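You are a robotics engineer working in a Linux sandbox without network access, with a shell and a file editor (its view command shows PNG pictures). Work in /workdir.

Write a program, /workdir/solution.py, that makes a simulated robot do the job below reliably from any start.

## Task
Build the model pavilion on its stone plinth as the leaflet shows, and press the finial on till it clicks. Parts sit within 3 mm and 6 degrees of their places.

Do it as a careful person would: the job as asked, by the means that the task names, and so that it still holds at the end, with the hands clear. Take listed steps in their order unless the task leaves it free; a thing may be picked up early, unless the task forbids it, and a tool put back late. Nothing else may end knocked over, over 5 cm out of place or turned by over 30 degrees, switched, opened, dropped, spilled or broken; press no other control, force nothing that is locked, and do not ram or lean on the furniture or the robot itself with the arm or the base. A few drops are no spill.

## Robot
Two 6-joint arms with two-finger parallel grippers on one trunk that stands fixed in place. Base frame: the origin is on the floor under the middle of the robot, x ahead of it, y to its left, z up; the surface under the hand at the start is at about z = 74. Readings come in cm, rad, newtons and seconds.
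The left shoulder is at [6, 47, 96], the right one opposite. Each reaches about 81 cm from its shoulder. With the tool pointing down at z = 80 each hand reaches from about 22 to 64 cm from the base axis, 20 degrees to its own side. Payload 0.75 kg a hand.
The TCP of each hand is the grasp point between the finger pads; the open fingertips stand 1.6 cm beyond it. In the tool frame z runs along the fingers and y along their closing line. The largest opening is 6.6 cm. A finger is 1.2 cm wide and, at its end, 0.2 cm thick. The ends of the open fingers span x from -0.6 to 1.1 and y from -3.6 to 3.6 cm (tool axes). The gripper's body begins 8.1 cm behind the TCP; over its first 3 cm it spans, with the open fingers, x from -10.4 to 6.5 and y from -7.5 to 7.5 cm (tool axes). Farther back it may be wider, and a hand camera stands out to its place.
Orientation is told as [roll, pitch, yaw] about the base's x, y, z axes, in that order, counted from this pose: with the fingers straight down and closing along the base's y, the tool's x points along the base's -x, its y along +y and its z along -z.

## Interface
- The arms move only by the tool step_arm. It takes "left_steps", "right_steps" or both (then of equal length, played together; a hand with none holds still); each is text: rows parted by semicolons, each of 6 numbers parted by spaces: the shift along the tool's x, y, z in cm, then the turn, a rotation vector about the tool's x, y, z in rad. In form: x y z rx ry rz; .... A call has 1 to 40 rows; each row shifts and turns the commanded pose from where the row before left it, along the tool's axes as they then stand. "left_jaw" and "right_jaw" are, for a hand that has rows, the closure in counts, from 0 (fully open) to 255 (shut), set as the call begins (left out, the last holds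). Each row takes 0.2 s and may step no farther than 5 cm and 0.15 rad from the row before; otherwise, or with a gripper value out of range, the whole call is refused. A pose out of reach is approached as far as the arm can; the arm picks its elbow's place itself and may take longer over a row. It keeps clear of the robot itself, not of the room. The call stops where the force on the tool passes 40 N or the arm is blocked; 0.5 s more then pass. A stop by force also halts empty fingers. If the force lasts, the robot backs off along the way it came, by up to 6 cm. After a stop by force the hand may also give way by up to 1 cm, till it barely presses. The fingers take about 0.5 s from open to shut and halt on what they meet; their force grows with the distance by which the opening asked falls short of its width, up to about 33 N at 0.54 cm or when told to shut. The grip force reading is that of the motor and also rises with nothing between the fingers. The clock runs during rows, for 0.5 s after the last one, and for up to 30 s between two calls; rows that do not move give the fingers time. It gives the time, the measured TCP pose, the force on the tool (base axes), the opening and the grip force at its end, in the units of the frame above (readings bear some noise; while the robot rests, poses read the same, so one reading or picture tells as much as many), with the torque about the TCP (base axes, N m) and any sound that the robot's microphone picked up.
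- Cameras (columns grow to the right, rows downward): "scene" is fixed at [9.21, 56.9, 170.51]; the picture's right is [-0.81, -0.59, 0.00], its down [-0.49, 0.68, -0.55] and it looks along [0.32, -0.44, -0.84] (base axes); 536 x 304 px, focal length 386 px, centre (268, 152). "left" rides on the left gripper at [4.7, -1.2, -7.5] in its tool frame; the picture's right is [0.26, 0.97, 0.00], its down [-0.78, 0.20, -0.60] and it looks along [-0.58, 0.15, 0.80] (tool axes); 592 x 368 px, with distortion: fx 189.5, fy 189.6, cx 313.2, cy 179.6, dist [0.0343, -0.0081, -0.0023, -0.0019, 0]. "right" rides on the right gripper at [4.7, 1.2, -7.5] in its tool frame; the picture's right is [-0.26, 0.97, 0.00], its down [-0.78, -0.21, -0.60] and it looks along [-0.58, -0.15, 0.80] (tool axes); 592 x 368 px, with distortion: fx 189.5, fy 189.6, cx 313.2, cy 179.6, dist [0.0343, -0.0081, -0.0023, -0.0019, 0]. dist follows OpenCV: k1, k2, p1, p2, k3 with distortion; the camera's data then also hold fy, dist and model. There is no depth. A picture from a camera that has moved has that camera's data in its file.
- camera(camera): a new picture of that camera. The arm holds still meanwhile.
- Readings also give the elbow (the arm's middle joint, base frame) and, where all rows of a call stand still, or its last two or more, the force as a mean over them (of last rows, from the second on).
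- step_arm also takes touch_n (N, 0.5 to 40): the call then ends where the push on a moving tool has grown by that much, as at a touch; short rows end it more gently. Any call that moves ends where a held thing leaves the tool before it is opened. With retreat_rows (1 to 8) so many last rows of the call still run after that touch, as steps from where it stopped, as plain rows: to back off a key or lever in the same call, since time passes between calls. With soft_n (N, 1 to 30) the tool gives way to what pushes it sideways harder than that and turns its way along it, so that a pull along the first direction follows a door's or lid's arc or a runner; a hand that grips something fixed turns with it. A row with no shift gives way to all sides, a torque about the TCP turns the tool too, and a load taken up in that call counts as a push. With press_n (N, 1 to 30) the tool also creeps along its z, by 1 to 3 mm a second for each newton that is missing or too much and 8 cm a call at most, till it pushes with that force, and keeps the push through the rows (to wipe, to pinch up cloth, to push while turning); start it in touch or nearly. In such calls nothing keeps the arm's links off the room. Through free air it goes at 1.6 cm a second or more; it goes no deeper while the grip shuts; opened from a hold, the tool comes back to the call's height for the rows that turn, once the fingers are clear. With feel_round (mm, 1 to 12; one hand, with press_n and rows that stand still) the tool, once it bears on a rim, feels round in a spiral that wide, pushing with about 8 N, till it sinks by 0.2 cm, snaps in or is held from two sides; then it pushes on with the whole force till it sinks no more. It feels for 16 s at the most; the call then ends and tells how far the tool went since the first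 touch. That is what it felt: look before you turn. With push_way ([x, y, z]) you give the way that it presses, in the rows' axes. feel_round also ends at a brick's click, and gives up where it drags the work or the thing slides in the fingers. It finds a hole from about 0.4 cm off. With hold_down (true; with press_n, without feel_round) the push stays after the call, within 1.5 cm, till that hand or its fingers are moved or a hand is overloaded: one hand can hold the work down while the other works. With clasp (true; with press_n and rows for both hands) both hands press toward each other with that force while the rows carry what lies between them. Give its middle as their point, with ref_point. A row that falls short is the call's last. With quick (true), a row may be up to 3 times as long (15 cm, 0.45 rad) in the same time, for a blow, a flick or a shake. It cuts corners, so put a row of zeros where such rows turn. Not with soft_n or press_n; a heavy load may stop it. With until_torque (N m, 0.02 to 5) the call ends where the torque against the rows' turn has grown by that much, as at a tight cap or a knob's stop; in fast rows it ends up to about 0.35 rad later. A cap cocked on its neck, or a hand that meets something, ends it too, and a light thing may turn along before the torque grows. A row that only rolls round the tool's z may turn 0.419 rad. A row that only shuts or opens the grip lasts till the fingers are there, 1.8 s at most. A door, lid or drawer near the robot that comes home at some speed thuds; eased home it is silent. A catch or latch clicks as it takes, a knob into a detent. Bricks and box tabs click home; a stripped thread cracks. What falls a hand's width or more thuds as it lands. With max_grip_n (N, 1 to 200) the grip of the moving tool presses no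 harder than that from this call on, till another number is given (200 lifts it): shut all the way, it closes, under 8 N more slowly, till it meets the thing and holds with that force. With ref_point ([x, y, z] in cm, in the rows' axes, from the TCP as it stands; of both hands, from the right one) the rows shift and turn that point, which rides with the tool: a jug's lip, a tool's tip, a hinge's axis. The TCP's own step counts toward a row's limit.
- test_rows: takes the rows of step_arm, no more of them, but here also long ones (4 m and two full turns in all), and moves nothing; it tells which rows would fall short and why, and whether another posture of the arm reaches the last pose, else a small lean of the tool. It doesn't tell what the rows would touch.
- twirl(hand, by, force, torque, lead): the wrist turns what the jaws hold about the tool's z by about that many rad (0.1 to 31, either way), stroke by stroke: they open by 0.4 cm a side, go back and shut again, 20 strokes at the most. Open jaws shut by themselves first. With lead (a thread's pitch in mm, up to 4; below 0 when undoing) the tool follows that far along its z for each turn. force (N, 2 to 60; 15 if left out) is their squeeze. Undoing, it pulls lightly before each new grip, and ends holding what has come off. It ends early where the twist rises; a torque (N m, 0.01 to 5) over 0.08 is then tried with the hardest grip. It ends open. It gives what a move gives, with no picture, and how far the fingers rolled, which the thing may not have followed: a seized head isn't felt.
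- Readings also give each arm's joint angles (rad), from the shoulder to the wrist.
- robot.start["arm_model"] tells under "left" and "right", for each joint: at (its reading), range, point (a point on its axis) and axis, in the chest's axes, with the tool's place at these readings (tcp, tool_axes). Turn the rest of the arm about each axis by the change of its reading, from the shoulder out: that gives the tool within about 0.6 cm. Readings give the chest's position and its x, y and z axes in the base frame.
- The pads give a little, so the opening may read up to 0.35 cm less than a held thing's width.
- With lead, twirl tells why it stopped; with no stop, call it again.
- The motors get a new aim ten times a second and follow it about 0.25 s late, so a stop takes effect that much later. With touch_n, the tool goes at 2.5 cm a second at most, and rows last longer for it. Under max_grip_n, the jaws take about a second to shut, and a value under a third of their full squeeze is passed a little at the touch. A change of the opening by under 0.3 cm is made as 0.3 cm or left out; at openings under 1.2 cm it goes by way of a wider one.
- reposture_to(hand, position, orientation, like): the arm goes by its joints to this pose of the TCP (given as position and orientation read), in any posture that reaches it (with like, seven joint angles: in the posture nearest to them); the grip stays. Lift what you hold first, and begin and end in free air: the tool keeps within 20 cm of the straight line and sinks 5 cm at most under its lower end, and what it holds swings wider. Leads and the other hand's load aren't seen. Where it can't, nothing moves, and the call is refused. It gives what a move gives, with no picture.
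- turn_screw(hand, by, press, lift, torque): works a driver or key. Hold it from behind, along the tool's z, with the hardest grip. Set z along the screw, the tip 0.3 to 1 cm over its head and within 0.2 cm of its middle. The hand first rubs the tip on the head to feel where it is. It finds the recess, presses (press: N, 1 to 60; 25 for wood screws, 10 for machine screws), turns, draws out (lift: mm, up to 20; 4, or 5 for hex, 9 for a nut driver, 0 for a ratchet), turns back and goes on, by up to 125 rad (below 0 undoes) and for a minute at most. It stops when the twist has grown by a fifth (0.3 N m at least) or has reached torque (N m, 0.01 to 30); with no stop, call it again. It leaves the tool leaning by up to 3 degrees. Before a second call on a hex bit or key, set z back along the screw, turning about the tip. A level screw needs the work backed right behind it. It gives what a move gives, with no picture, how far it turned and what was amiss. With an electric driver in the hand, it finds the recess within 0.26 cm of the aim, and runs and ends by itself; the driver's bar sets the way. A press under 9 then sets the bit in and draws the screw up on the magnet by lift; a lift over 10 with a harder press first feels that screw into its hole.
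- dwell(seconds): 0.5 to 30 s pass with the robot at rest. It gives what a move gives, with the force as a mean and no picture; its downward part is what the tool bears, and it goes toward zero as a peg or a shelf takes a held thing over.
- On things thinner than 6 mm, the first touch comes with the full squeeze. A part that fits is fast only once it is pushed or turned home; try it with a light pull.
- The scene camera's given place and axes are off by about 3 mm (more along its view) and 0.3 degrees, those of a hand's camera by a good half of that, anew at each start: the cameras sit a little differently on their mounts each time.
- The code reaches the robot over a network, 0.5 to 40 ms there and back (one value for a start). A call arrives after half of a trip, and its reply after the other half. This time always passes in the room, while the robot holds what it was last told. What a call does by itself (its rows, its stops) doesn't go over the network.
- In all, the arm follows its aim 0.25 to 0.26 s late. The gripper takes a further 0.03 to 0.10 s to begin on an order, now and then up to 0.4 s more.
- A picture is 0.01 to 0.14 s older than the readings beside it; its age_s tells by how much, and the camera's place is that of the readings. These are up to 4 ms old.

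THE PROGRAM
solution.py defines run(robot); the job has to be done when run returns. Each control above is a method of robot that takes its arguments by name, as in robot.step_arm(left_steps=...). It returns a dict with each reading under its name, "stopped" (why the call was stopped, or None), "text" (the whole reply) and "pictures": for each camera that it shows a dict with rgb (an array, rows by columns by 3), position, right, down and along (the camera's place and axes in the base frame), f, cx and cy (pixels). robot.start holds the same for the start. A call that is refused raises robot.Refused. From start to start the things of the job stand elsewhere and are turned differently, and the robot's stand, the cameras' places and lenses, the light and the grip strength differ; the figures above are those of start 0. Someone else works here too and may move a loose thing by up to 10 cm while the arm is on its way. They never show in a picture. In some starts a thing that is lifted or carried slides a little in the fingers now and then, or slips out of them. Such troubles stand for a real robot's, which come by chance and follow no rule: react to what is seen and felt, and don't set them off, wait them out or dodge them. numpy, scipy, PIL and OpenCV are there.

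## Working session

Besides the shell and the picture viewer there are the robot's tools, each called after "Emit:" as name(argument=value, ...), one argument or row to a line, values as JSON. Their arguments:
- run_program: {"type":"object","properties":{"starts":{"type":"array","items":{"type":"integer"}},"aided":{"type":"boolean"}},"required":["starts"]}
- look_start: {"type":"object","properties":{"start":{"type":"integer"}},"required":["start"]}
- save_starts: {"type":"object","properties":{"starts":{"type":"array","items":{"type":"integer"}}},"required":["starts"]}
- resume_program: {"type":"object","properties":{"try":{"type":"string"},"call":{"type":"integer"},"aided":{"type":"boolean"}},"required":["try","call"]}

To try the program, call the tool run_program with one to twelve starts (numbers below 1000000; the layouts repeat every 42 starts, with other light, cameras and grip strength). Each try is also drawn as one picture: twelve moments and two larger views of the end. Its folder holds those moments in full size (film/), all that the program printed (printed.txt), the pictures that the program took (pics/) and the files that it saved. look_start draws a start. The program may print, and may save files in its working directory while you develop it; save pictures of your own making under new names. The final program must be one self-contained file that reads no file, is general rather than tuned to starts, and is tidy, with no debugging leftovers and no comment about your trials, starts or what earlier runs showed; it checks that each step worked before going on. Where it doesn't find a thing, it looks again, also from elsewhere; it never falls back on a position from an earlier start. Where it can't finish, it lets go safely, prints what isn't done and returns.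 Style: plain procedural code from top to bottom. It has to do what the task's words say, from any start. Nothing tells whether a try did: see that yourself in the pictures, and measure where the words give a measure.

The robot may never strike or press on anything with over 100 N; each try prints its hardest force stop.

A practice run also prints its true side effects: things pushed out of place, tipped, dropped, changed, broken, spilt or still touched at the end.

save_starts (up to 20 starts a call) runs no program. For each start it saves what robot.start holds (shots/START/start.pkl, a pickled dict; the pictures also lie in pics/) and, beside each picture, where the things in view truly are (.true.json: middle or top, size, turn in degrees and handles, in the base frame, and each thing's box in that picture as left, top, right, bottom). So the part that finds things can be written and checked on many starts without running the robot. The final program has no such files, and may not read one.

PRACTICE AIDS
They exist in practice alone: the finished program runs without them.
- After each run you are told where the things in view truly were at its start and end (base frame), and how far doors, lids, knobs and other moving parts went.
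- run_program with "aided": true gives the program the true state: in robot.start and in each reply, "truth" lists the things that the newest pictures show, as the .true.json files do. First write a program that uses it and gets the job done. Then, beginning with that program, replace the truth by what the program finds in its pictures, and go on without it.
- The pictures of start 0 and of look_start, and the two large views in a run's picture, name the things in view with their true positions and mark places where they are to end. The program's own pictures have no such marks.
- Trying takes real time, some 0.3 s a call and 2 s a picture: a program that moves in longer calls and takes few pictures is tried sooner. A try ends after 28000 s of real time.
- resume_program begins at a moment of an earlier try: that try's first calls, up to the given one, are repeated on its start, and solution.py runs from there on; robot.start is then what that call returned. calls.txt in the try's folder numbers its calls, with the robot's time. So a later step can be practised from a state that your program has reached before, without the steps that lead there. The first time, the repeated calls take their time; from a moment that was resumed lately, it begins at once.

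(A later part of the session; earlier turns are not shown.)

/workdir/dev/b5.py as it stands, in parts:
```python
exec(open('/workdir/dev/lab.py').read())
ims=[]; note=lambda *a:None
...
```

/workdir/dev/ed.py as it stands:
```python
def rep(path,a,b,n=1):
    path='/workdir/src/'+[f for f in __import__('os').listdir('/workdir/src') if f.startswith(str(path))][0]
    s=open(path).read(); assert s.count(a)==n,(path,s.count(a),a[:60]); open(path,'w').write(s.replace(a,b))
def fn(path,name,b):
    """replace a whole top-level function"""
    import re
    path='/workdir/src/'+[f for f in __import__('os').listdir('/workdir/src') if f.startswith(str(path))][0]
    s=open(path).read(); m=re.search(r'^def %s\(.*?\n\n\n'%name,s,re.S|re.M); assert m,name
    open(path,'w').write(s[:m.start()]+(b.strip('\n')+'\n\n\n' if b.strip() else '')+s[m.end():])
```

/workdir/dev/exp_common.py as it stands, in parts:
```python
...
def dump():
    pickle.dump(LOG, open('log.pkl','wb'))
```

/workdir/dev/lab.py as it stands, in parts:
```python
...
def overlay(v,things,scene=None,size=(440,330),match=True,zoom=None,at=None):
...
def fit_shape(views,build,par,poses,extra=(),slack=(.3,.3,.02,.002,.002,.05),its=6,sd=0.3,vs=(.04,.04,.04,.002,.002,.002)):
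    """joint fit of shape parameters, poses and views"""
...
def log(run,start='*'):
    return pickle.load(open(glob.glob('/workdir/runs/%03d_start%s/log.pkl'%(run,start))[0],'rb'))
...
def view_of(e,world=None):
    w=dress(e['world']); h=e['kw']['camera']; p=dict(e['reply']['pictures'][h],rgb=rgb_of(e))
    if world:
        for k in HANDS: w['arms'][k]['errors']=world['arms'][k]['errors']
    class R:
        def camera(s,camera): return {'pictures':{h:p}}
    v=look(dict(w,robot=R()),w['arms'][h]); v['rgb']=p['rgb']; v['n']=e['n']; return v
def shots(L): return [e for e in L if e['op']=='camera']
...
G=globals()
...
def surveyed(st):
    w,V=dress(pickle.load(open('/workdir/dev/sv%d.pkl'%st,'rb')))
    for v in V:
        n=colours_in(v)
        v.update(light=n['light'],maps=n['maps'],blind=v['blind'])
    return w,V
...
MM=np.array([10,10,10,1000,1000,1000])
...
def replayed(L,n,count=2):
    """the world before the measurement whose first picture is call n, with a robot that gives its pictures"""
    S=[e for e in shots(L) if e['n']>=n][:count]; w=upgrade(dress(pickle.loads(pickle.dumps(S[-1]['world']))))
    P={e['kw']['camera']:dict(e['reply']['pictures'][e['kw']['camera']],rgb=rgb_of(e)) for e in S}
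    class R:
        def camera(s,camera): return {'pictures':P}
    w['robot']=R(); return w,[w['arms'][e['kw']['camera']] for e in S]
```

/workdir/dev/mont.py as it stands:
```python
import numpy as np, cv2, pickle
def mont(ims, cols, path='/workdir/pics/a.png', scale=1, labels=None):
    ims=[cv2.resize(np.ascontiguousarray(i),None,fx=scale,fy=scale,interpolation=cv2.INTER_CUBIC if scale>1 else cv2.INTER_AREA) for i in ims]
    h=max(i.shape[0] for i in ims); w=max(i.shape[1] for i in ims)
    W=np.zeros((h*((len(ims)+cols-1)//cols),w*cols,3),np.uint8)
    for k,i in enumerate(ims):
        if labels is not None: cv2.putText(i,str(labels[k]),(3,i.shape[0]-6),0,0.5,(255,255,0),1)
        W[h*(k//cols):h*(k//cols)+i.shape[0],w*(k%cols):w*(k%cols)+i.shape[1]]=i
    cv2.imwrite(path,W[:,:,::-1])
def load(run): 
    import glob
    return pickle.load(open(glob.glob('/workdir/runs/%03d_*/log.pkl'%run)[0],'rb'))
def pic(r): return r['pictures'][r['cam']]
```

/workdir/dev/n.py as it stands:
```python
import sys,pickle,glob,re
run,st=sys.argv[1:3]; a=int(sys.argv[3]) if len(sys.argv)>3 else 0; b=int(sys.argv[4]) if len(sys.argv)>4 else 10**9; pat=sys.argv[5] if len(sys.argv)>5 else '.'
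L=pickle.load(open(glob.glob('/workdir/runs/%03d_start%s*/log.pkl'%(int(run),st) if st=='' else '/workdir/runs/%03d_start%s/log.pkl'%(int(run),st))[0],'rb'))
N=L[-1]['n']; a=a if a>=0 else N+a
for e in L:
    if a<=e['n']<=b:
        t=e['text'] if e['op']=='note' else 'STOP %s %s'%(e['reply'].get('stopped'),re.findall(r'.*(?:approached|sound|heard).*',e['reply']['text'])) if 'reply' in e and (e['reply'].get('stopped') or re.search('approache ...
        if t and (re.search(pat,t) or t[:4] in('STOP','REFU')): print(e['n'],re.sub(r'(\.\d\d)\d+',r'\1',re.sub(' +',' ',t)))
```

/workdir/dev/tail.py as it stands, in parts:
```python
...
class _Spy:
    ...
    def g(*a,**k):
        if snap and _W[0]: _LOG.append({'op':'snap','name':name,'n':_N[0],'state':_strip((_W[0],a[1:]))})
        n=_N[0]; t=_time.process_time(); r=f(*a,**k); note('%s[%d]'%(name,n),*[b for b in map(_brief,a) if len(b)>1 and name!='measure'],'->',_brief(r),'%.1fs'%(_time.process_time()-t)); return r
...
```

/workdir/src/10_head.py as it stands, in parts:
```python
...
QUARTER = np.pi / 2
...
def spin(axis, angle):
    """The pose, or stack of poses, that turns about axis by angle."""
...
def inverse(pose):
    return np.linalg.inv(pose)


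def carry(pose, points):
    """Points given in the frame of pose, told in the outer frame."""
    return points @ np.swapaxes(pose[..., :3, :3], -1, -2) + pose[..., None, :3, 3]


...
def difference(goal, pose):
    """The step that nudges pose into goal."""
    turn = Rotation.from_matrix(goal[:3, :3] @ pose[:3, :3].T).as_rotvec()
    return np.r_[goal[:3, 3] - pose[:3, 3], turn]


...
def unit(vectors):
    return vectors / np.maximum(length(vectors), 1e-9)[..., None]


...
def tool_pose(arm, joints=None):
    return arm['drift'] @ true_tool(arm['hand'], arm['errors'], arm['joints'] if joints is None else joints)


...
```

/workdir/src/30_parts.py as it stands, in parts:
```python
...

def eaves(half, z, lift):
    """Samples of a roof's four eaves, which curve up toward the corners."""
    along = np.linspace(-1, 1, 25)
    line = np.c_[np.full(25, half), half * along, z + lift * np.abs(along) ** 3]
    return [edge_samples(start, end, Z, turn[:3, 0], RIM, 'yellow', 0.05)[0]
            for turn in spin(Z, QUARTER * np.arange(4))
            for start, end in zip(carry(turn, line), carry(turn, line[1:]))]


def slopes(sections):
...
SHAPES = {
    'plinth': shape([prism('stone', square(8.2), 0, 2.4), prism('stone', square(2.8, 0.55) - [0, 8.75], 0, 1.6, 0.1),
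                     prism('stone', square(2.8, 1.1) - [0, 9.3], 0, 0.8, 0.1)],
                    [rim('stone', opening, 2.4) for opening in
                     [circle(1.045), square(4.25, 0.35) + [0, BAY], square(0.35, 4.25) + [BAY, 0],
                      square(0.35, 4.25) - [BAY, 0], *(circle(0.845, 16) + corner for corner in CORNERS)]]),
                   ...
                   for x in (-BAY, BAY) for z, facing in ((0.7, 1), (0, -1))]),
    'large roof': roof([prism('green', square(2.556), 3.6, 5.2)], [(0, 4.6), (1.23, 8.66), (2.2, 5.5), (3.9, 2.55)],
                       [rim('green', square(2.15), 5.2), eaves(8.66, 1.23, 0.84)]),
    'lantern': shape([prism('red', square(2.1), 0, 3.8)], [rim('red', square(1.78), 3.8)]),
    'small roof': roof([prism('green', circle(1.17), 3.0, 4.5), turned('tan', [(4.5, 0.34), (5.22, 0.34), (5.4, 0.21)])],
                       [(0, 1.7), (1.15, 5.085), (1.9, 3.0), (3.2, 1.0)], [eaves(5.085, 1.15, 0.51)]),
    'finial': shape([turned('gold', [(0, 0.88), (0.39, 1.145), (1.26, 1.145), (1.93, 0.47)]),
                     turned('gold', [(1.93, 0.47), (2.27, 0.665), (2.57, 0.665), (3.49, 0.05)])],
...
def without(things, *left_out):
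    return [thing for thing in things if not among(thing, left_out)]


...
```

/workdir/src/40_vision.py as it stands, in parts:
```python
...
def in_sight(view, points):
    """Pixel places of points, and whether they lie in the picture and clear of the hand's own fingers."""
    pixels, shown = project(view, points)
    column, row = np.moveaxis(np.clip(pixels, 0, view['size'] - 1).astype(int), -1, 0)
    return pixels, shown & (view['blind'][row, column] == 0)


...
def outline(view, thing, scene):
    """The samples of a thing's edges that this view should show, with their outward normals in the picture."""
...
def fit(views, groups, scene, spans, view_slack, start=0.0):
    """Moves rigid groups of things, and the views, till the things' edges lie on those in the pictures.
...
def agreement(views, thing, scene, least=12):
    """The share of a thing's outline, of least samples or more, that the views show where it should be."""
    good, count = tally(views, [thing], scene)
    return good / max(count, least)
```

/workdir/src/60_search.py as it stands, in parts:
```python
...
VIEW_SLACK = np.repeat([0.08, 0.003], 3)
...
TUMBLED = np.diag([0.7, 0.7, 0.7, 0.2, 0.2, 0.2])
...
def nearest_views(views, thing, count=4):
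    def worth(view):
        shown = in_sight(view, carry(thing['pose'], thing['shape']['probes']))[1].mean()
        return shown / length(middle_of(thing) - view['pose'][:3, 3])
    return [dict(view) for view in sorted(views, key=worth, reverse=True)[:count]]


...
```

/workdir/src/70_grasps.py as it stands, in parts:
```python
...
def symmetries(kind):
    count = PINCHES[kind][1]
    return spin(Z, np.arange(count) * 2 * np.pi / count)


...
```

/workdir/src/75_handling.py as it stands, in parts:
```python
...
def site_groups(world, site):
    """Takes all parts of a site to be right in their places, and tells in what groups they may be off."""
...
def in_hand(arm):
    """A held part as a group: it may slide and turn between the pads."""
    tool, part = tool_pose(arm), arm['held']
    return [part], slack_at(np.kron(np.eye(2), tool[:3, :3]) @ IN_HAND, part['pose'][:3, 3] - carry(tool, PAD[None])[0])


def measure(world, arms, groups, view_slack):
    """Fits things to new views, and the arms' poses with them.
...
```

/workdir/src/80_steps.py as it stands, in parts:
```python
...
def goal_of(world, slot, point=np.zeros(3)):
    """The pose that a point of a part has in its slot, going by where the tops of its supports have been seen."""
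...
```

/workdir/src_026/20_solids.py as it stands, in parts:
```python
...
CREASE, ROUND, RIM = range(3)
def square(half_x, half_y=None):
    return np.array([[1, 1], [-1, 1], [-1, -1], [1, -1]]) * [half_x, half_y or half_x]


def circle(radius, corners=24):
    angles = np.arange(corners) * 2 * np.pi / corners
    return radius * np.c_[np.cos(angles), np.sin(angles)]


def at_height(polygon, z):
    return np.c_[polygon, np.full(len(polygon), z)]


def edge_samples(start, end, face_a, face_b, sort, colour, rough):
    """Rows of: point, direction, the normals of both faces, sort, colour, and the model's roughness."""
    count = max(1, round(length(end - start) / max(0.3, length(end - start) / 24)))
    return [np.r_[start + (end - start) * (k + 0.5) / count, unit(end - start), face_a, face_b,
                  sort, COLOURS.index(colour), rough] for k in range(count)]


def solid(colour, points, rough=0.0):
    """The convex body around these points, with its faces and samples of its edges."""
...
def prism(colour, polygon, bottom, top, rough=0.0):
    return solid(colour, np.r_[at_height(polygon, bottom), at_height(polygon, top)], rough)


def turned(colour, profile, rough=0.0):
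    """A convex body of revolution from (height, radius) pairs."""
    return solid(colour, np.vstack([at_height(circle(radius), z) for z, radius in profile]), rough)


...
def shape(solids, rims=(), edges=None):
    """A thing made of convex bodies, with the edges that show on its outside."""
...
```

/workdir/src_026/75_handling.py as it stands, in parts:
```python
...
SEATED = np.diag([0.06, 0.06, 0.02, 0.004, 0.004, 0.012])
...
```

View /workdir/pics/a.png

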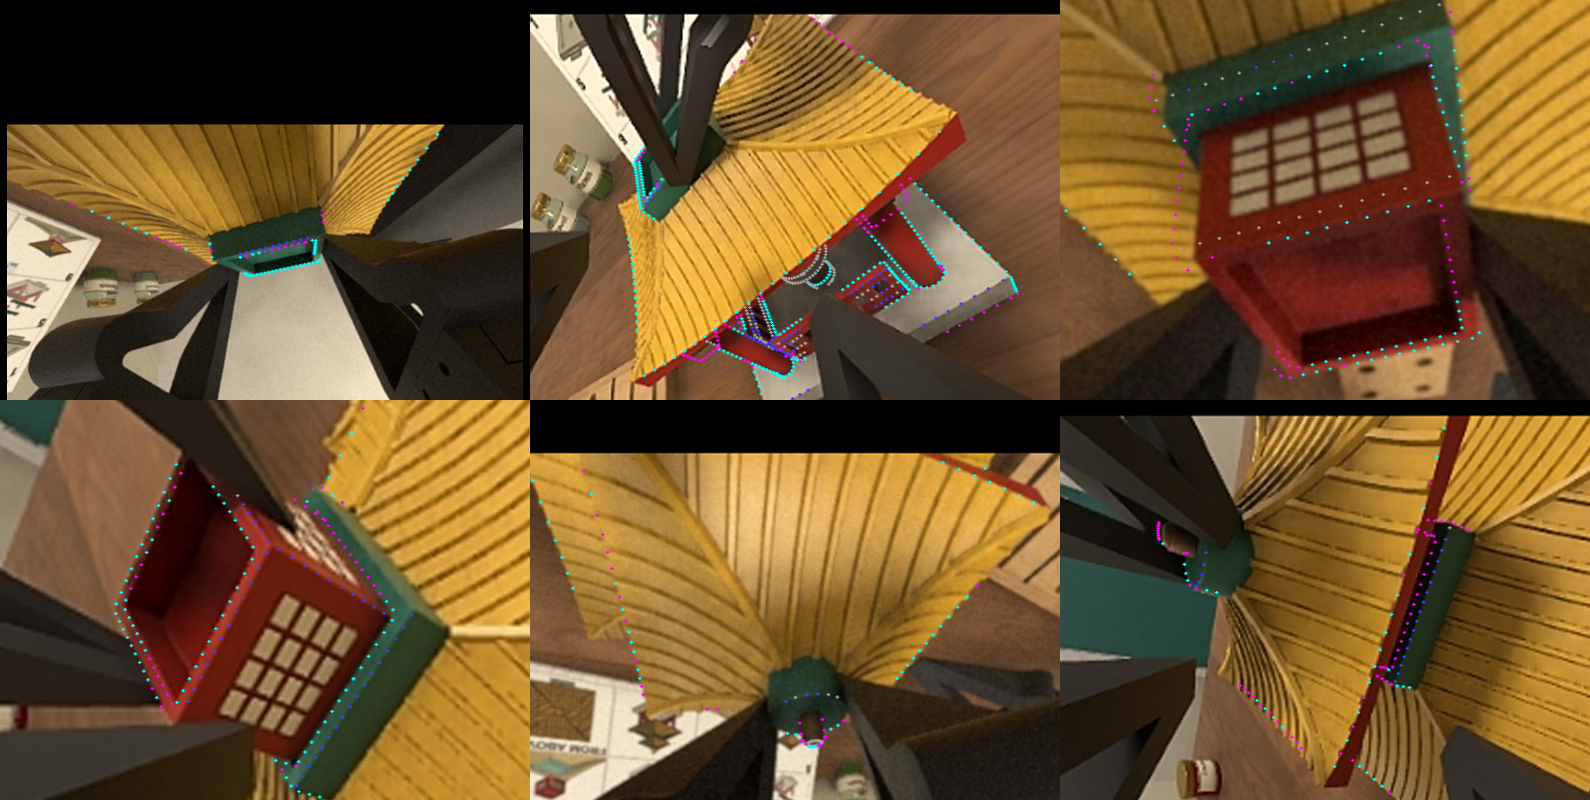

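```bash
cd /workdir/dev && python3 - <<'E'
import json,glob
for st in (0,7,13,14):
    seen={}
    for f in glob.glob('/workdir/shots/%d/pics/*.true.json'%st):
        d=json.load(open(f)); d=d if isinstance(d,list) else d.get('things',d)
        for t in d:
            n=t.get('name') or t.get('thing')
            if any(k in n for k in('roof','lantern','finial')): seen[n]=t.get('size')
    print(st,seen)
E
cat > t.py <<'E'
exec(open('/workdir/dev/lab.py').read())
note=lambda *a:None
L=log(26,0); w,arms=replayed(L,1001); holder=arms[0]; part=holder['held']
V=[]; _l=look
def look(w,a):
    v=_l(w,a); V.append(v); return v
sh=measure(w,arms,[in_hand(holder)]+site_groups(w,'plinth'),4*VIEW_SLACK)
v=V[1]; E=part['shape']['edges']; y=E[:,13]==2; P=carry(part['pose'],E[y,:3]); eye=v['pose'][:3,3]
print(carry(inverse(part['pose']),eye[None]), unit(eye-P)[::6,2], in_sight(v,P)[1][::6])
e=outline(v,part,w['things']); print(e['index']-np.flatnonzero(y)[0])
E
python3 t.py
```

```text
0 {}
7 {'large pavilion roof': [17.6, 17.6, 5.2], 'pavilion lantern': [4.2, 4.2, 3.8], 'small pavilion roof': [10.4, 10.4, 5.4]}
13 {'large pavilion roof': [17.6, 17.6, 5.2], 'pavilion lantern': [4.2, 4.2, 3.8], 'small pavilion roof': [10.4, 10.4, 5.4]}
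14 {'large pavilion roof': [17.6, 17.6, 5.2], 'pavilion lantern': [4.2, 4.2, 3.8], 'small pavilion roof': [10.4, 10.4, 5.4]}
[[-5.186 19.116 12.216]] [0.305 0.364 0.415 0.466 0.501 0.605 0.681 0.715 0.671 0.575 0.485 0.41  0.338 0.359 0.355 0.338] [ True  True  True  True  True  True  True  True  True  True  True  True False  True  True  True]
[-133 -132 -131 -119 -118 -117 -116 -115 -114 -110 -109 -108 -107 -106 -105 -104 -103 -102 -101 -100  -99  -98  -97  -96  -95  -94  -59  -58  -57  -56  -55  -54  -53  -52  -16  -15  -14  -13  -12
  -11  -10   -9   -8   -7   -6   -5   -4   -3   -2   -1    5    6    7    8    9   10   11   12   13   14   15   16   17   18   25   26   27   28   29   30   31   32   33   34   35   36   37   38
   39   40   41   42   43   44   45   46   47   52   53   54   55   56   57   58   59   60   61   62   63   64   65   66   77   78]
```

```bash
cd /workdir/dev && cat >> lab.py <<'E'
def fixed_places(w):
    for t in w['things']:
        if t.get('site')=='plinth' and t['kind'] in ('large roof','lantern','small roof'):
            t['place']=t['place'].copy(); t['place'][2,3]={'large roof':11.9,'lantern':16.3,'small roof':19.4}[t['kind']]
    return w
def spied(f,*a):
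    V=[]; _l=G['look']
    def look(w,a):
        v=_l(w,a); V.append(v); return v
    G['look']=look
    try: r=f(*a)
    finally: G['look']=_l
    return r,V
E
sed -i 's/^    return w\ndef replayed/XX/; s/w=upgrade(dress(pickle.loads(pickle.dumps(S\[-1\]\[.world.\]))))/w=fixed_places(upgrade(dress(pickle.loads(pickle.dumps(S[-1]["world"])))))/' lab.py
python3 n.py 26 0 960 1330 'measure|seat|pick_up|height' | cut -c1-110 | head -50
cat > t.py <<'E'
exec(open('/workdir/dev/lab.py').read())
L=log(26,0); w,arms=replayed(L,1049); holder=arms[0]; part=holder['held']
sh,V=spied(measure,w,arms,[in_hand(holder)]+site_groups(w,'plinth'),4*VIEW_SLACK)
for a in arms: print(difference(tool_pose(a),inverse(a['drift'])@tool_pose(a))*MM)
v=V[0]; roof=[t for t in w['things'] if t['kind']=='large roof'][0]
p=v['pose']; fit([v],[([part,roof],np.zeros((6,6)))],w['things'],(8,6,4,3,2,2),np.repeat([1,.05],3)); print(difference(v['pose'],p)*MM, agreement([v],part,w['things']))
mont([overlay(v,[part,roof],w['things'],(700,500)),overlay(v,[part,roof],w['things'],(700,500),zoom=1.4)],2)
E
python3 t.py
```

```text
963 measure[962] -> [0.79] 0.1s
968 pick_up[959] plan(0.25 right large roof@[ 54.2 -30.8 76.6]) -> True 0.9s
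977 measure[975] -> [0.86 0.87 0.43 0. 0. 0.62] 0.7s
980 measure[978] -> [0.84 0.88 0.24 0. 0.63 0.73] 0.5s
1002 measure[1000] -> [0.82 0.85 0. 0. 0. 0. ] 0.6s
1002  height 0.23 [-2.70 -3.56 -2.23 -1.01 2.11 10.91]
1007 measure[1005] -> [0.81 0.84 0. 0. 0. 0. ] 0.5s
1007  seated large roof [ 2.13 -0.09 -1.08 -0.88 0.92 1.53 ]
1007 seat[968] right -> True 6.7s
1012 measure[1011] -> [0.83] 0.1s
1018 pick_up[1007] plan(0.40 right lantern@[ 29.8 -39.2 77. ]) -> True 1.1s
1025 measure[1023] -> [0.58 0.49 0.92] 0.5s
1050 measure[1048] -> [0.83 0.41 0.77] 0.4s
1050  height 0.00 [ 0.13 -0.05 0.12 -4.18 -5.27 19.20]
1055 measure[1053] -> [0.86 0.46 0.8 ] 0.4s
1055  seated lantern [ 0.03 -0.07 0.27 -10.31 -1.63 14.53]
1055 seat[1018] right -> True 4.2s
1060 measure[1059] -> [0.81] 0.1s
1067 pick_up[1055] plan(0.21 right small roof@[ 33.5 -23.2 77. ]) -> True 1.0s
1074 measure[1072] -> [0.66 0.5 0.4 ] 0.4s
1097 measure[1095] -> [0.64 0.48 0. ] 0.3s
1097  height 0.88 [ 0.05 -0.17 -8.66 -4.67 -12.39 7.26]
1138 measure[1136] -> [0.56 0.28 0.17] 0.3s
1138  height 0.90 [ 0.14 0.18 -8.98 0.42 -3.41 4.29]
1153 measure[1151] -> [0.55 0.21 0.17] 0.4s
1153  height 0.91 [ -0.61 -0.21 -8.86 -13.56 7.7 0.47]
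1190 measure[1188] -> [0.54 0.29 0.08] 0.4s
1190  height 1.00 [-2.08 -1.54 -9.98 -4.31 -1.10 12.72]
1219 measure[1217] -> [0.57 0.32 0. ] 0.4s
1219  height 0.99 [ 0.71 0.15 -9.72 -11.05 -5.89 11.02]
1262 measure[1260] -> [0.52 0.41 0.08] 0.4s
1262  height 0.96 [ -2.95 -1.48 -9.32 -19.93 1.41 0.92]
1283 measure[1281] -> [0.52 0.67 0.08] 0.4s
1283  height 0.99 [ -2.95 -3.17 -9.48 -25.88 -6.79 -0.81]
1325 measure[1323] -> [0.55 0.66 0.23] 0.4s
1325  height 0.97 [ 2.16 1.63 -9.01 -31.90 31.66 -7.35]
1327 seat[1067] right -> False 9.5s
   trial 2 [0.643 0.712 0.622] [0.237 1.69  0.953] 1.6970728713822043
   trial 3 [0.523 0.765 0.606] [0.61  1.394 0.952] 1.6077438293431625
[-1.062  4.297 -1.251 -5.898 -2.57  -4.845]
[ 0.288 -2.179 -0.01   2.721  0.7    4.592]
[ 0.07   0.131  0.394 -4.366  0.442 -0.503] 0.5641025641025641
```

View /workdir/pics/a.png

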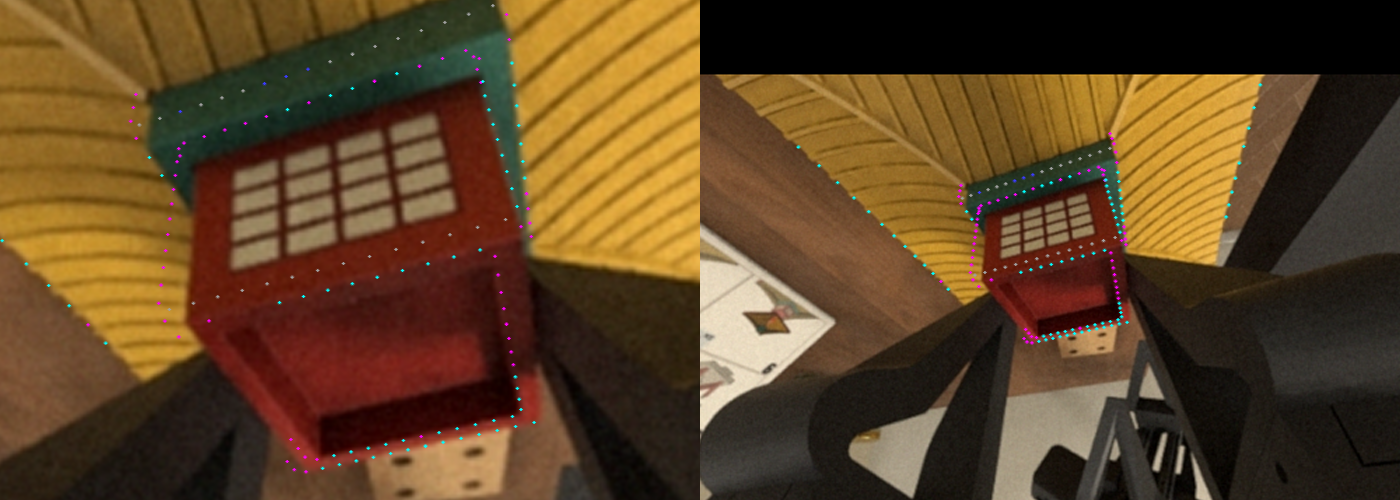

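```bash
cd /workdir/dev && python3 - <<'E'
from ed import *
fn(20,'rim','''
def rim(colour, polygon, z, facing=1, sort=RIM):
    """Samples of the edge of an opening in a level face; one that is not dark inside counts as a crease."""
    corners = at_height(polygon, z)
    return [row for start, end in zip(corners, np.roll(corners, -1, 0))
            for row in edge_samples(start, end, facing * Z, unit(np.cross(Z, end - start)), sort, colour, 0.0)]
''')
fn(30,'eaves','''
def eaves(half, z, lift):
    """Samples of a roof's four eaves, which curve up toward the corners."""
    along = np.linspace(-0.9, 0.9, 25)
    line = np.c_[np.full(25, half), half * along, z + lift * np.abs(along) ** 3]
    return [edge_samples(start, end, 0.05 * turn[:3, 0] + Z, 0.05 * turn[:3, 0] - Z, ROUND, 'yellow', 0.04)[0]
            for turn in spin(Z, QUARTER * np.arange(4))
            for start, end in zip(carry(turn, line), carry(turn, line[1:]))]
''')
fn(30,'slopes','')
fn(30,'roof','''
def roof(lug, board, sections, lift, crown, rims=()):
    """A roof from the half widths of its lug and board, (height, half width) pairs of its slopes, and its crown."""
    (eave, half), (ridge, _) = sections[0], sections[-1]
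    bodies = [prism('red', square(lug), 0, 0.7, 0.1), prism('red', square(board), 0.7, eave), *crown]
    slopes = [solid('yellow', np.r_[at_height(square(wide), low), at_height(square(narrow), high)])
              for (low, wide), (high, narrow) in zip(sections, sections[1:])]
    edges = np.vstack([body['edges'] for body in bodies])
    return shape(bodies + slopes, [*rims, eaves(half, eave, lift)], edges[(edges[:, 2] < eave - 0.1) | (edges[:, 2] > ridge + 0.3)])
''')
rep(30,"""    'large roof': roof([prism('green', square(2.556), 3.6, 5.2)], [(0, 4.6), (1.23, 8.66), (2.2, 5.5), (3.9, 2.55)],
                       [rim('green', square(2.15), 5.2), eaves(8.66, 1.23, 0.84)]),
    'lantern': shape([prism('red', square(2.1), 0, 3.8)], [rim('red', square(1.78), 3.8)]),
    'small roof': roof([prism('green', circle(1.17), 3.0, 4.5), turned('tan', [(4.5, 0.34), (5.22, 0.34), (5.4, 0.21)])],
                       [(0, 1.7), (1.15, 5.085), (1.9, 3.0), (3.2, 1.0)], [eaves(5.085, 1.15, 0.51)]),
""","""    'large roof': roof(4.6, 8.6, [(1.23, 8.66), (2.2, 5.5), (3.9, 2.55)], 0.84, [prism('green', square(2.556), 3.6, 5.2)],
                       [rim('green', square(2.15), 5.2, sort=CREASE)]),
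    'lantern': shape([prism('red', square(2.1), 0, 3.8)], [rim('red', square(1.78), 3.8, sort=CREASE)]),
    'small roof': roof(1.7, 5.0, [(1.15, 5.085), (1.9, 3.0), (3.2, 1.0)], 0.51,
                       [prism('green', circle(1.17), 3.0, 4.5), turned('tan', [(4.5, 0.34), (5.22, 0.34), (5.4, 0.21)])]),
""")
E
cat > t.py <<'E'
exec(open('/workdir/dev/lab.py').read())
note=lambda *a:None
L=log(26,0); out=[]
for n in 976,979,1001,1006,1024,1049,1054,1073,1096,1137,1152,1189,1218,1261,1282,1324:
    w,arms=replayed(L,n); holder=[a for a in arms if a['held']]
    if holder: g=in_hand(holder[0])
    else:
        part=[t for t in w['things'] if t['kind']==('large roof' if n<1010 else 'lantern')][0]; part.pop('site',None); g=([part],4*SEATED+.1*TUMBLED)
    part=g[0][0]; t=time.time()
    sh,V=spied(measure,w,arms,[g]+site_groups(w,'plinth'),4*VIEW_SLACK)
    slot=[s[0] for s in STEPS if s[0]['kind']==part['kind']][0]; goal=goal_of(w,slot)
    print(n,part['kind'],sh,min((difference(p,goal) for p in part['pose']@symmetries(part['kind'])),key=length)*MM,(difference(goal,w['plinth']['pose']@slot['place'])*MM)[[0,1,5]],'%.1f'%(time.time()-t))
    for v in V: v['n']=n
    out.append((n,V,w['things'],part))
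pickle.dump(out,open('/tmp/roofs.pkl','wb'))
mont([overlay(v,[part]+[t for t in th if t.get('site')=='plinth'],th,(400,300)) for n,V,th,part in out if n in(976,1006,1024,1049,1073,1096) for v in V],4)
E
python3 t.py
```

```text
976 large roof [0.864 1.    0.728] [-7.835  0.308 16.954  3.931 18.221 15.073] [ 1.479  0.546 -0.412] 1.7
979 large roof [0.848 1.    0.825] [-1.688  0.388 19.75   7.165  9.14  14.876] [ 0.789 -0.042  2.677] 1.7
1001 large roof [0.868 1.    0.77 ] [ 3.241  2.779  1.493 10.813 -1.517 -4.717] [ 0. -0.  0.] 1.6
1006 large roof [0.87  1.    0.883] [-1.44   0.101  0.362  0.787  1.878  0.758] [0. 0. 0.] 1.6
1024 lantern [0.761 0.574 0.655] [-1.15  -4.477 16.537 -8.386  0.248 -1.771] [ 0.089  2.73  -1.362] 4.8
1049 lantern [0.912 0.682 0.633] [ -0.167   0.017  -0.047  -1.188   8.208 -17.381] [ 0.566  3.474 -3.015] 2.7
1054 lantern [0.82  0.549 0.665] [ -0.171  -0.324  -0.986 -22.53    6.861 -11.135] [ 0.47   2.258 -1.821] 5.6
1073 small roof [0.692 0.846 0.555] [  1.064  -0.223  13.66   -4.656   3.357 -20.837] [ 0.731  1.931 -6.016] 5.7
1096 small roof [0.696 0.867 0.486] [-1.091  1.81   0.131 13.057 12.089 -7.093] [ 0.766  2.338 -5.422] 7.4
1137 small roof [0.66  0.846 0.675] [ 0.327  1.02  -0.334 -4.072 19.379 -0.092] [ 1.141  2.548 -3.001] 3.0
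1152 small roof [0.705 0.857 0.534] [ -0.412   1.472   0.327   2.206  17.76  -12.881] [ 0.674  2.741 -3.426] 5.0
1189 small roof [0.671 0.846 0.625] [-0.158  1.65   0.295 -6.071 15.239  1.357] [ 1.163  3.652 -5.286] 3.8
1218 small roof [0.711 0.786 0.639] [-1.565  1.06   0.104 -3.38  15.646  4.159] [ 0.865  2.075 -3.503] 3.3
1261 small roof [0.644 1.    0.601] [-0.778  0.89   0.184 -4.226 16.671 -1.731] [ 1.401  2.322 -5.146] 4.0
1282 small roof [0.676 0.917 0.579] [ -1.366   1.586   0.502 -11.616  13.37   -6.502] [  0.15    2.836 -18.707] 5.1
1324 small roof [0.705 0.846 0.473] [ -2.459  -0.459   0.359  -6.764 -13.299  -5.516] [-0.965  0.671 -0.492] 7.8
```

View /workdir/pics/a.png

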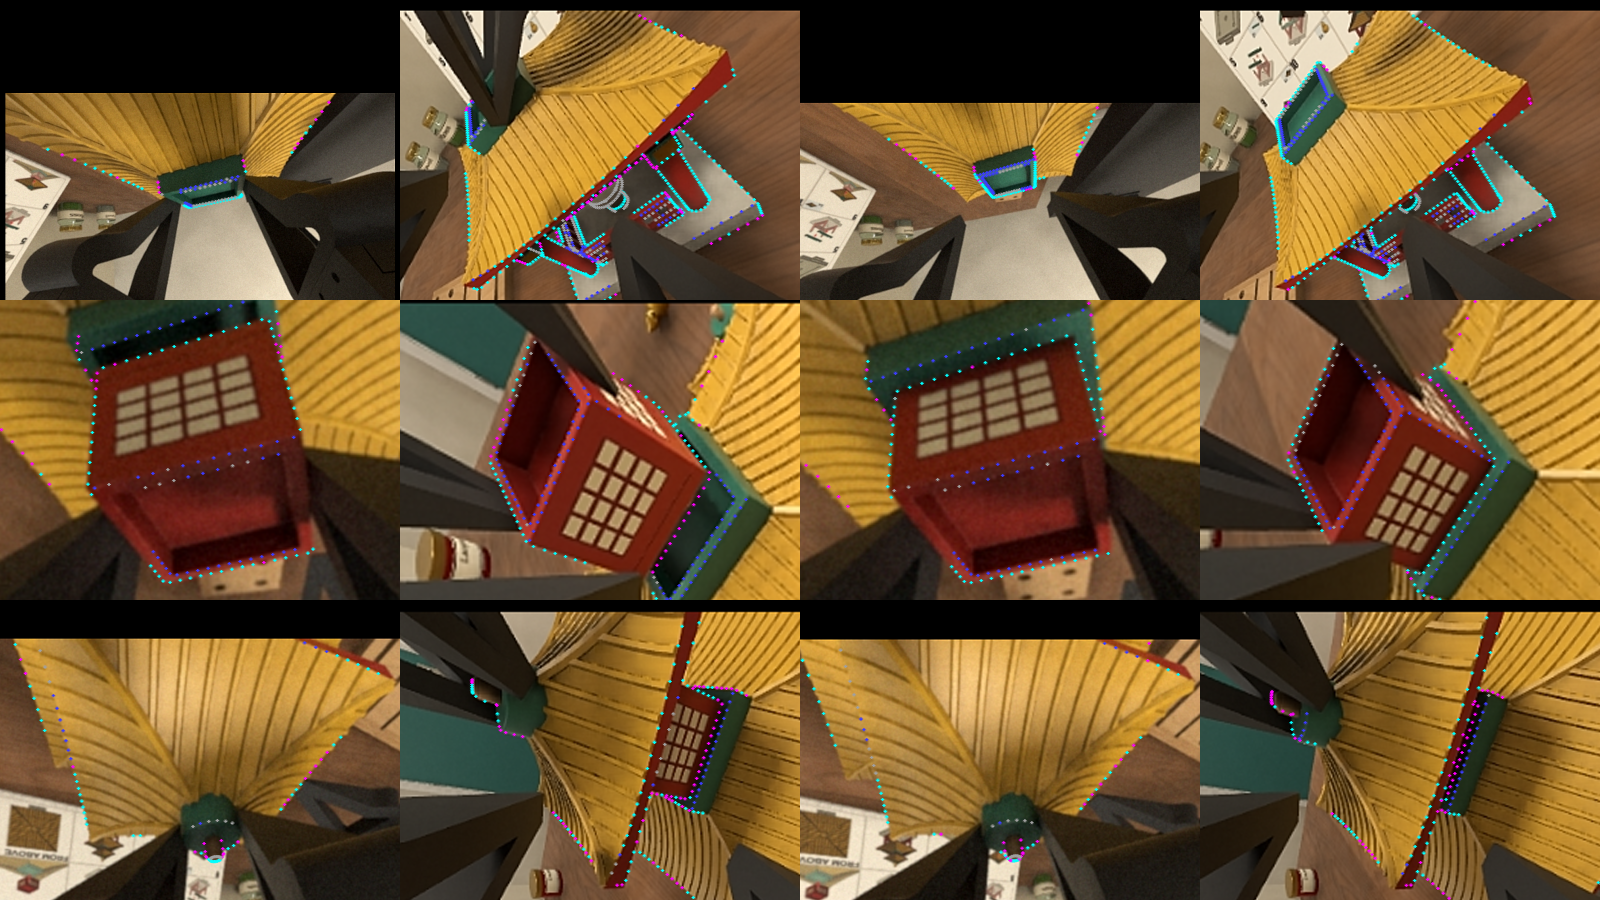

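```bash
cd /workdir/dev && cat > t.py <<'E'
exec(open('/workdir/dev/lab.py').read())
out=pickle.load(open('/tmp/roofs.pkl','rb')); D={n:(V,th,p) for n,V,th,p in out}
L=log(26,0); e=[x for x in shots(L) if x['n']==1060][0]; v=view_of(e); sr=[t for t in e['world']['things'] if t['kind']=='small roof'][0]
box=lambda r,a,b:np.r_[at_height(square(r),a),at_height(square(r),b)]
ims=[overlay(v,[],[sr],(530,400),at=carry(sr['pose'],box(3,2,5.4)))]
V,th,p=D[1073]; ims+=[overlay(V[1],[],th,(530,400),at=carry(p['pose'],box(1.5,3,5.4))),overlay(V[1],[],th,(530,400),at=carry(p['pose'],box(3,-3,1.4)))]
V,th,p=D[1006]; ims+=[overlay(V[1],[],th,(530,400),at=carry(p['pose'],box(3,3.5,5.2)))]
V,th,p=D[979]; c=carry(inverse(p['pose']),V[1]['pose'][None,:3,3]); print(c)
ims+=[overlay(V[1],[p],th,(530,400),at=carry(p['pose'],box(3,-1,2)+[x,7,0])) for x in(-7,5)]
mont(ims,3)
E
python3 t.py
```

```text
[[-4.404 18.882 10.221]]
```

View /workdir/pics/a.png

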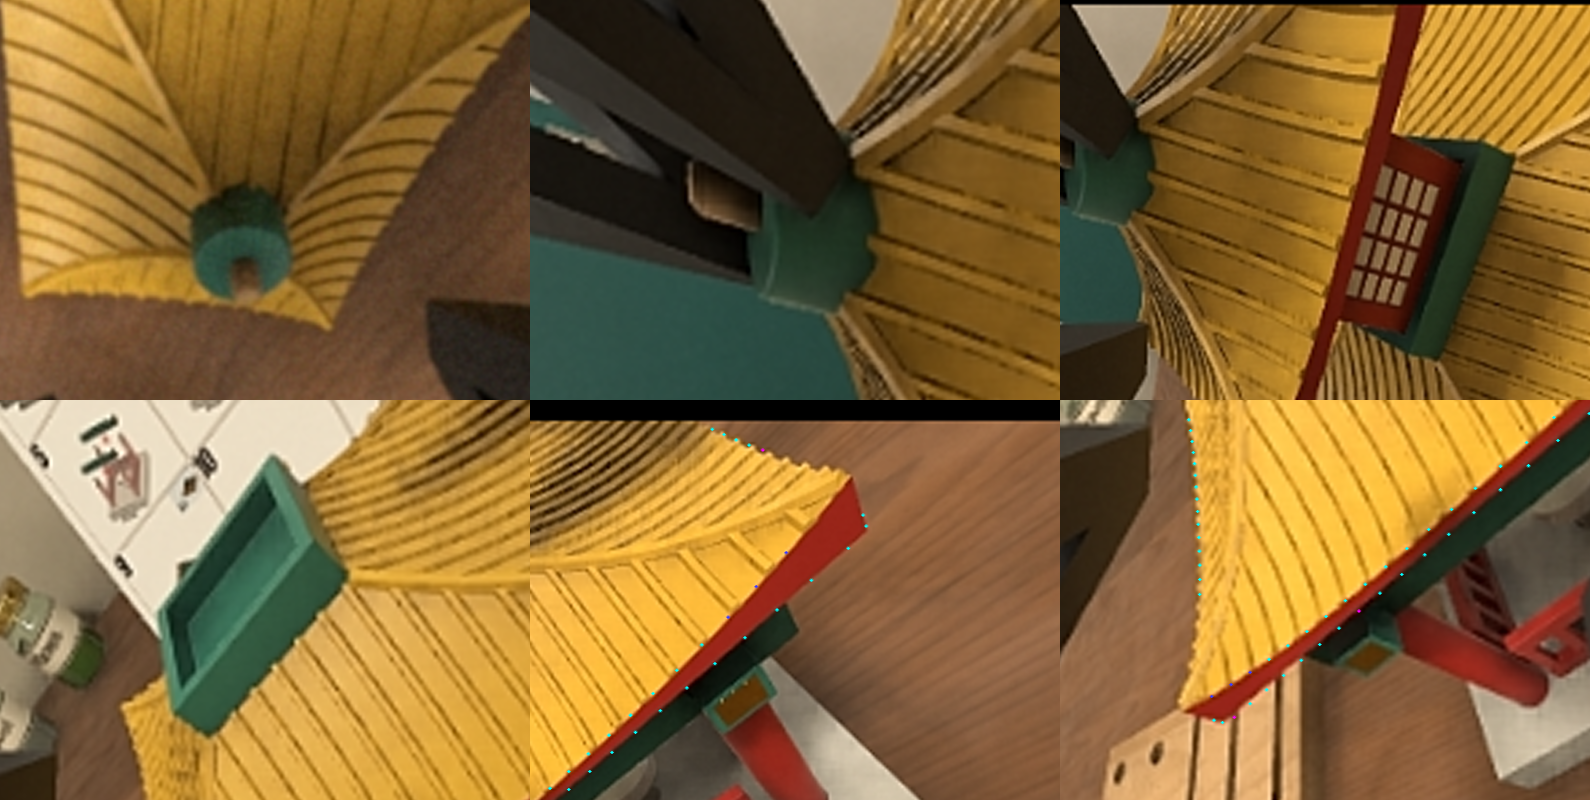

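```bash
cd /workdir/dev && python3 -c "
from ed import *
rep(30,\"prism('red', square(lug), 0, 0.7, 0.1)\",\"prism('green', square(lug), 0, 0.7, 0.1)\")" && cat > t.py <<'E'
exec(open('/workdir/dev/lab.py').read())
out=pickle.load(open('/tmp/roofs.pkl','rb'))
def local(v,t,things):
    I=inverse(t['pose']); mv=lambda x:dict(x,pose=I@x['pose'],shape=SHAPES[x['kind']])
    return dict(v,pose=I@v['pose'],blockers=[mv(x) for x in v['blockers']+without(things,t)])
S=[surveyed(s) for s in (14,3,11,31,6,8,4,2)]
def views(kind,ns):
    V=[]
    for n,vs,th,p in out:
        if n in ns:
            t=[x for x in th if x['kind']==kind][0]; V+=[local(v,t,th) for v in vs]
    k=len(V)
    for w,vs in S:
        t=[x for x in w['things'] if x['kind']==kind][0]; V+=[local(v,t,w['things']) for v in nearest_views(vs,t,3)]
    return V,k
for near_only in 0,1:
    V,k=views('small roof',(1073,1096,1137,1189,1261,1282)); V=V[:k] if near_only else V
    fit_shape(V,lambda b,e,h,l,r,pr:roof(1.7,b,[(e,h),(1.9,3),(3.2,1)],l,[prism('green',circle(r),3,4.5),turned('tan',[(4.5,pr),(5.22,pr),(5.4,.21)])]),dict(b=5,e=1.15,h=5.085,l=.51,r=1.17,pr=.34),[np.eye(4)],slack=(1e-3,)*6,vs=(.08,.08,.08,.006,.006,.006),sd=.15)
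    V,k=views('large roof',(976,979,1001,1006,1024,1049,1054,1073)); V=V[:k] if near_only else V
    fit_shape(V,lambda b,e,h,l,c,o,lug:roof(lug,b,[(e,h),(2.2,5.5),(3.9,2.55)],l,[prism('green',square(c),3.6,5.2)],[rim('green',square(o),5.2,sort=CREASE)]),dict(b=8.6,e=1.23,h=8.66,l=.84,c=2.556,o=2.15,lug=4.6),[np.eye(4)],slack=(1e-3,)*6,vs=(.08,.08,.08,.006,.006,.006),sd=.15)
E
python3 t.py
```

```text
b=5.173(0.005), e=1.095(0.004), h=5.176(0.003), l=0.558(0.013), r=1.171(0.003), pr=0.281(0.005) med px 0.12 agree [0.73] [ 0. -0.  0.]
b=8.723(0.006), e=1.185(0.005), h=8.749(0.004), l=0.843(0.017), c=2.572(0.002), o=2.161(0.003), lug=4.600(0.150) med px 0.13 agree [0.85] [-0. -0.  0.]
b=5.108(0.010), e=1.120(0.005), h=5.124(0.008), l=0.558(0.016), r=1.119(0.006), pr=0.351(0.011) med px 0.19 agree [0.74] [ 0. -0. -0.]
b=8.692(0.012), e=1.190(0.006), h=8.719(0.010), l=0.818(0.021), c=2.565(0.004), o=2.161(0.004), lug=4.600(0.150) med px 0.19 agree [0.78] [-0. -0. -0.]
```

```bash
cd /workdir/dev && python3 - <<'E'
from ed import *
rep(30,"roof(4.6, 8.6, [(1.23, 8.66), (2.2, 5.5), (3.9, 2.55)], 0.84, [prism('green', square(2.556), 3.6, 5.2)]","roof(4.6, 8.74, [(1.19, 8.75), (2.2, 5.5), (3.9, 2.55)], 0.84, [prism('green', square(2.57), 3.6, 5.2)]")
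rep(30,"roof(1.7, 5.0, [(1.15, 5.085), (1.9, 3.0), (3.2, 1.0)], 0.51,","roof(1.7, 5.17, [(1.1, 5.18), (1.9, 3.0), (3.2, 1.0)], 0.56,")
rep(30,"circle(1.17), 3.0, 4.5","circle(1.16), 3.0, 4.5")
E
cat > b6.py <<'E'
exec(open('/workdir/dev/lab.py').read())
note=lambda *a:None
np.set_printoptions(precision=2)
L=log(26,0); out=[]
for n in 976,979,1001,1006,1024,1049,1054,1073,1096,1137,1152,1189,1218,1261,1282,1324:
    w,arms=replayed(L,n); holder=[a for a in arms if a['held']]
    if holder: g=in_hand(holder[0])
    else:
        part=[t for t in w['things'] if t['kind']==('large roof' if n<1010 else 'lantern')][0]; part.pop('site',None); g=([part],4*SEATED+.1*TUMBLED)
    part=g[0][0]; t=time.time()
    sh,V=spied(measure,w,arms,[g]+site_groups(w,'plinth'),4*VIEW_SLACK)
    slot=[s[0] for s in STEPS if s[0]['kind']==part['kind']][0]; goal=goal_of(w,slot)
    print(n,part['kind'],sh,min((difference(p,goal) for p in part['pose']@symmetries(part['kind'])),key=length)*MM,(difference(goal,w['plinth']['pose']@slot['place'])*MM)[[0,1,5]],'%.1f'%(time.time()-t))
    out.append((n,V,w['things'],part))
mont([overlay(v,[part]+[t for t in th if t.get('site')=='plinth'],th,(750,500),zoom=2.2) for n,V,th,part in out if n in(1024,1073) for v in V],2)
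E
python3 b6.py
```

```text
976 large roof [0.88 1.   0.7 ] [-5.18  1.17 16.37  2.35 11.71 10.65] [ 1.44  0.58 -0.39] 1.6
979 large roof [0.86 1.   0.82] [ 0.8   1.37 19.3   4.46  2.75  8.64] [0.75 0.06 3.17] 1.7
1001 large roof [0.9  1.   0.77] [ 5.02  3.4   0.88 12.4  -2.42 -3.51] [0. 0. 0.] 1.8
1006 large roof [0.88 1.   0.91] [ 0.19  0.81 -0.21  2.01  1.9   2.63] [-0. -0.  0.] 1.7
1024 lantern [0.7  0.68 0.68] [-1.05 -4.57 16.92 -9.14 -1.76 -0.82] [0.76 1.63 1.33] 1.6
1049 lantern [0.87 0.73 0.65] [ -0.11  -0.2    0.22  -4.65   5.67 -16.2 ] [ 1.2   2.49 -0.39] 2.7
1054 lantern [0.84 0.56 0.66] [ -0.19  -0.18  -0.82 -21.29   4.11 -11.33] [1.11 0.78 1.15] 4.4
1073 small roof [0.76 0.85 0.52] [  0.84  -0.23  14.8   -6.07  10.05 -39.47] [ -0.49   3.18 -30.53] 6.2
1096 small roof [0.74 1.   0.48] [ -0.81   1.42   0.99   7.02  19.27 -20.79] [  0.04   3.18 -24.89] 7.0
1137 small roof [0.71 0.85 0.69] [ 1.42  0.68  0.06  0.36 14.87  4.28] [ 1.19  1.62 -0.06] 1.7
1152 small roof [0.76 0.85 0.62] [ 0.04  1.34  0.92  7.19  9.86 -4.73] [ 1.05  2.08 -1.66] 3.2
1189 small roof [0.78 0.92 0.6 ] [ 0.54  1.57  0.92 -2.7  18.   -6.35] [ 0.98  2.65 -3.07] 3.2
1218 small roof [0.76 0.86 0.68] [-1.12  0.94  0.81 -1.24 15.25  3.47] [ 1.12  1.35 -1.36] 1.6
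1261 small roof [0.71 1.   0.59] [-0.28  0.69  0.72  1.72  7.41  3.76] [ 1.18  1.53 -2.94] 4.1
1282 small roof [0.8  0.92 0.65] [-0.74  1.24  0.95 -9.12 11.76 -2.73] [ -0.18   3.89 -10.19] 4.5
1324 small roof [0.76 0.85 0.51] [ -2.16  -1.13   1.1   -2.95 -15.75  -4.2 ] [-0.93 -0.59  1.96] 6.4
```

View /workdir/pics/a.png

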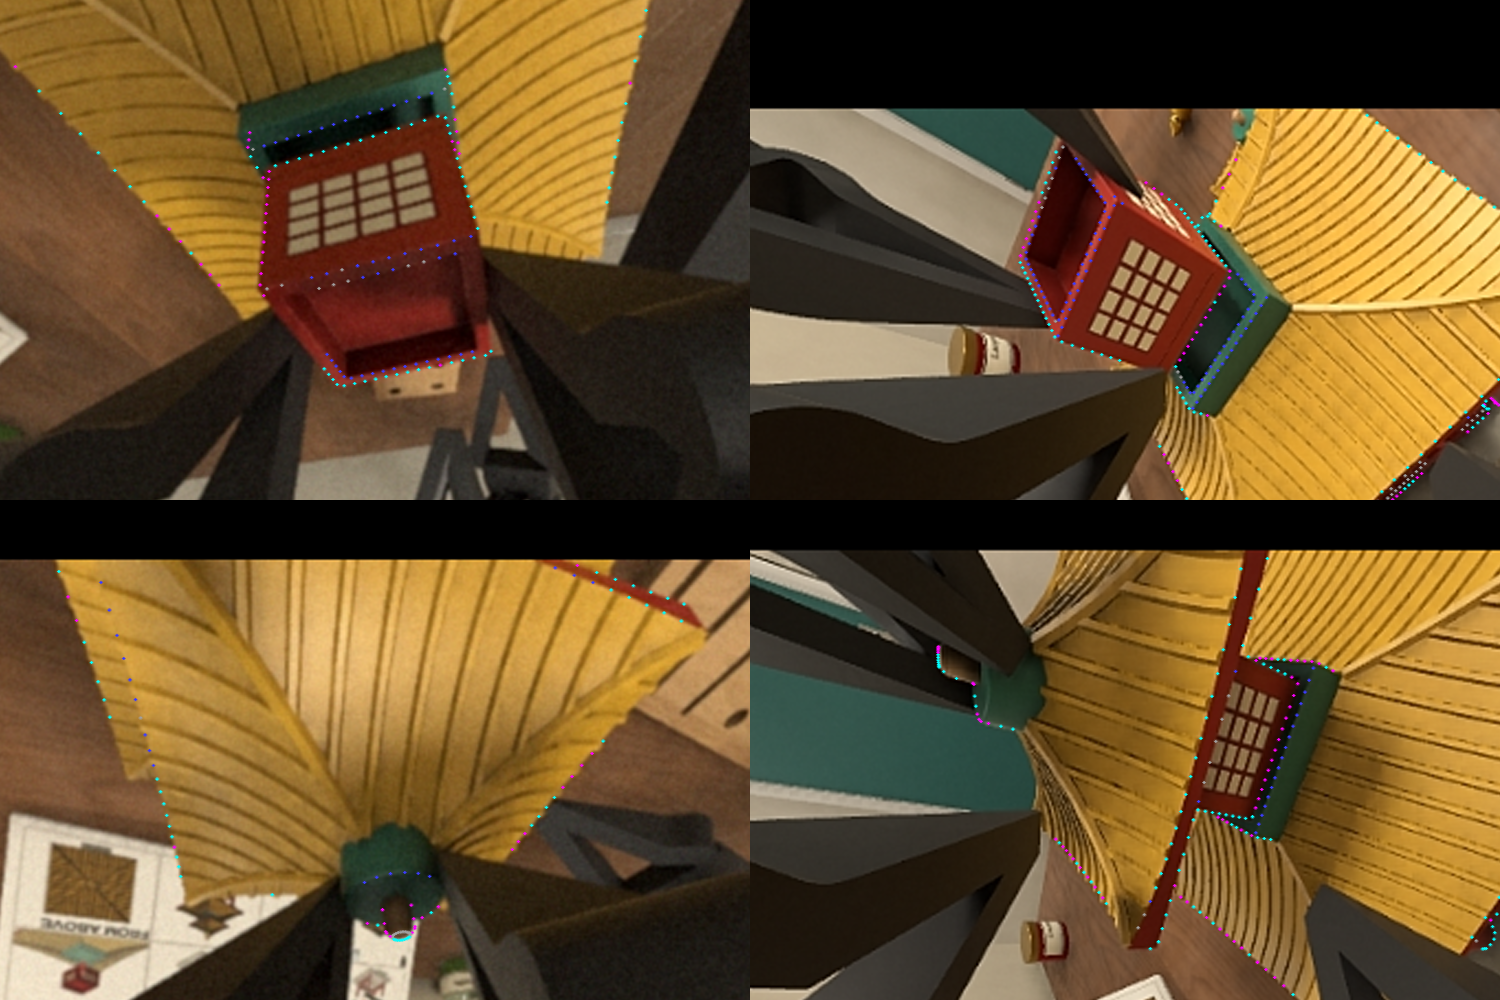

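```bash
cd /workdir/dev && sed -i 's/^mont(/pickle.dump(out,open("\/tmp\/roofs.pkl","wb"))\nmont(/' b6.py && python3 b6.py >/dev/null && python3 - <<'E'
s=open('t.py').read(); s=s[:s.index('for near_only')]
open('t.py','w').write(s+'''
build=lambda b,f,z,o:shape([prism('red',square(f),0,z),prism('red',square(b),z,3.8)],[rim('red',square(o),3.8,sort=CREASE)])
for mode in 0,1,2:
    V,k=views('lantern',(1024,1049,1054,1073)); V=[V,V[k:],V[:k]][mode]
    th=fit_shape(V,build,dict(b=2.08,f=2.03,z=.8,o=1.78),[np.eye(4)],slack=(1e-3,)*6,vs=(.05,.05,.05,.004,.004,.004),sd=.15)
mont([overlay(v,[],th,(400,400),at=th[0]['shape']['points']) for v in V[:8]],4)
''')
E
python3 t.py; python3 - <<'E'
exec(open('/workdir/dev/lab.py').read())
L=log(26,0); print([(e['n'],e['reply']['right_width']) for e in L if 'reply' in e and e['n'] in (98,221,348,625,975,1022,1072) and 'right_width' in e['reply']])
E
```

```text
b=2.074(0.002), f=1.981(0.004), z=0.166(0.007), o=1.763(0.002) med px 0.24 agree [0.77] [ 0.  0. -0.]
b=2.064(0.002), f=1.966(0.005), z=0.194(0.009), o=1.786(0.003) med px 0.32 agree [0.78] [ 0.  0. -0.]
b=2.102(0.003), f=2.023(0.009), z=0.690(0.009), o=1.772(0.004) med px 0.17 agree [0.81] [-0.  0. -0.]
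[(975, 5.17), (1022, 4.1), (1072, 2.26)]
```

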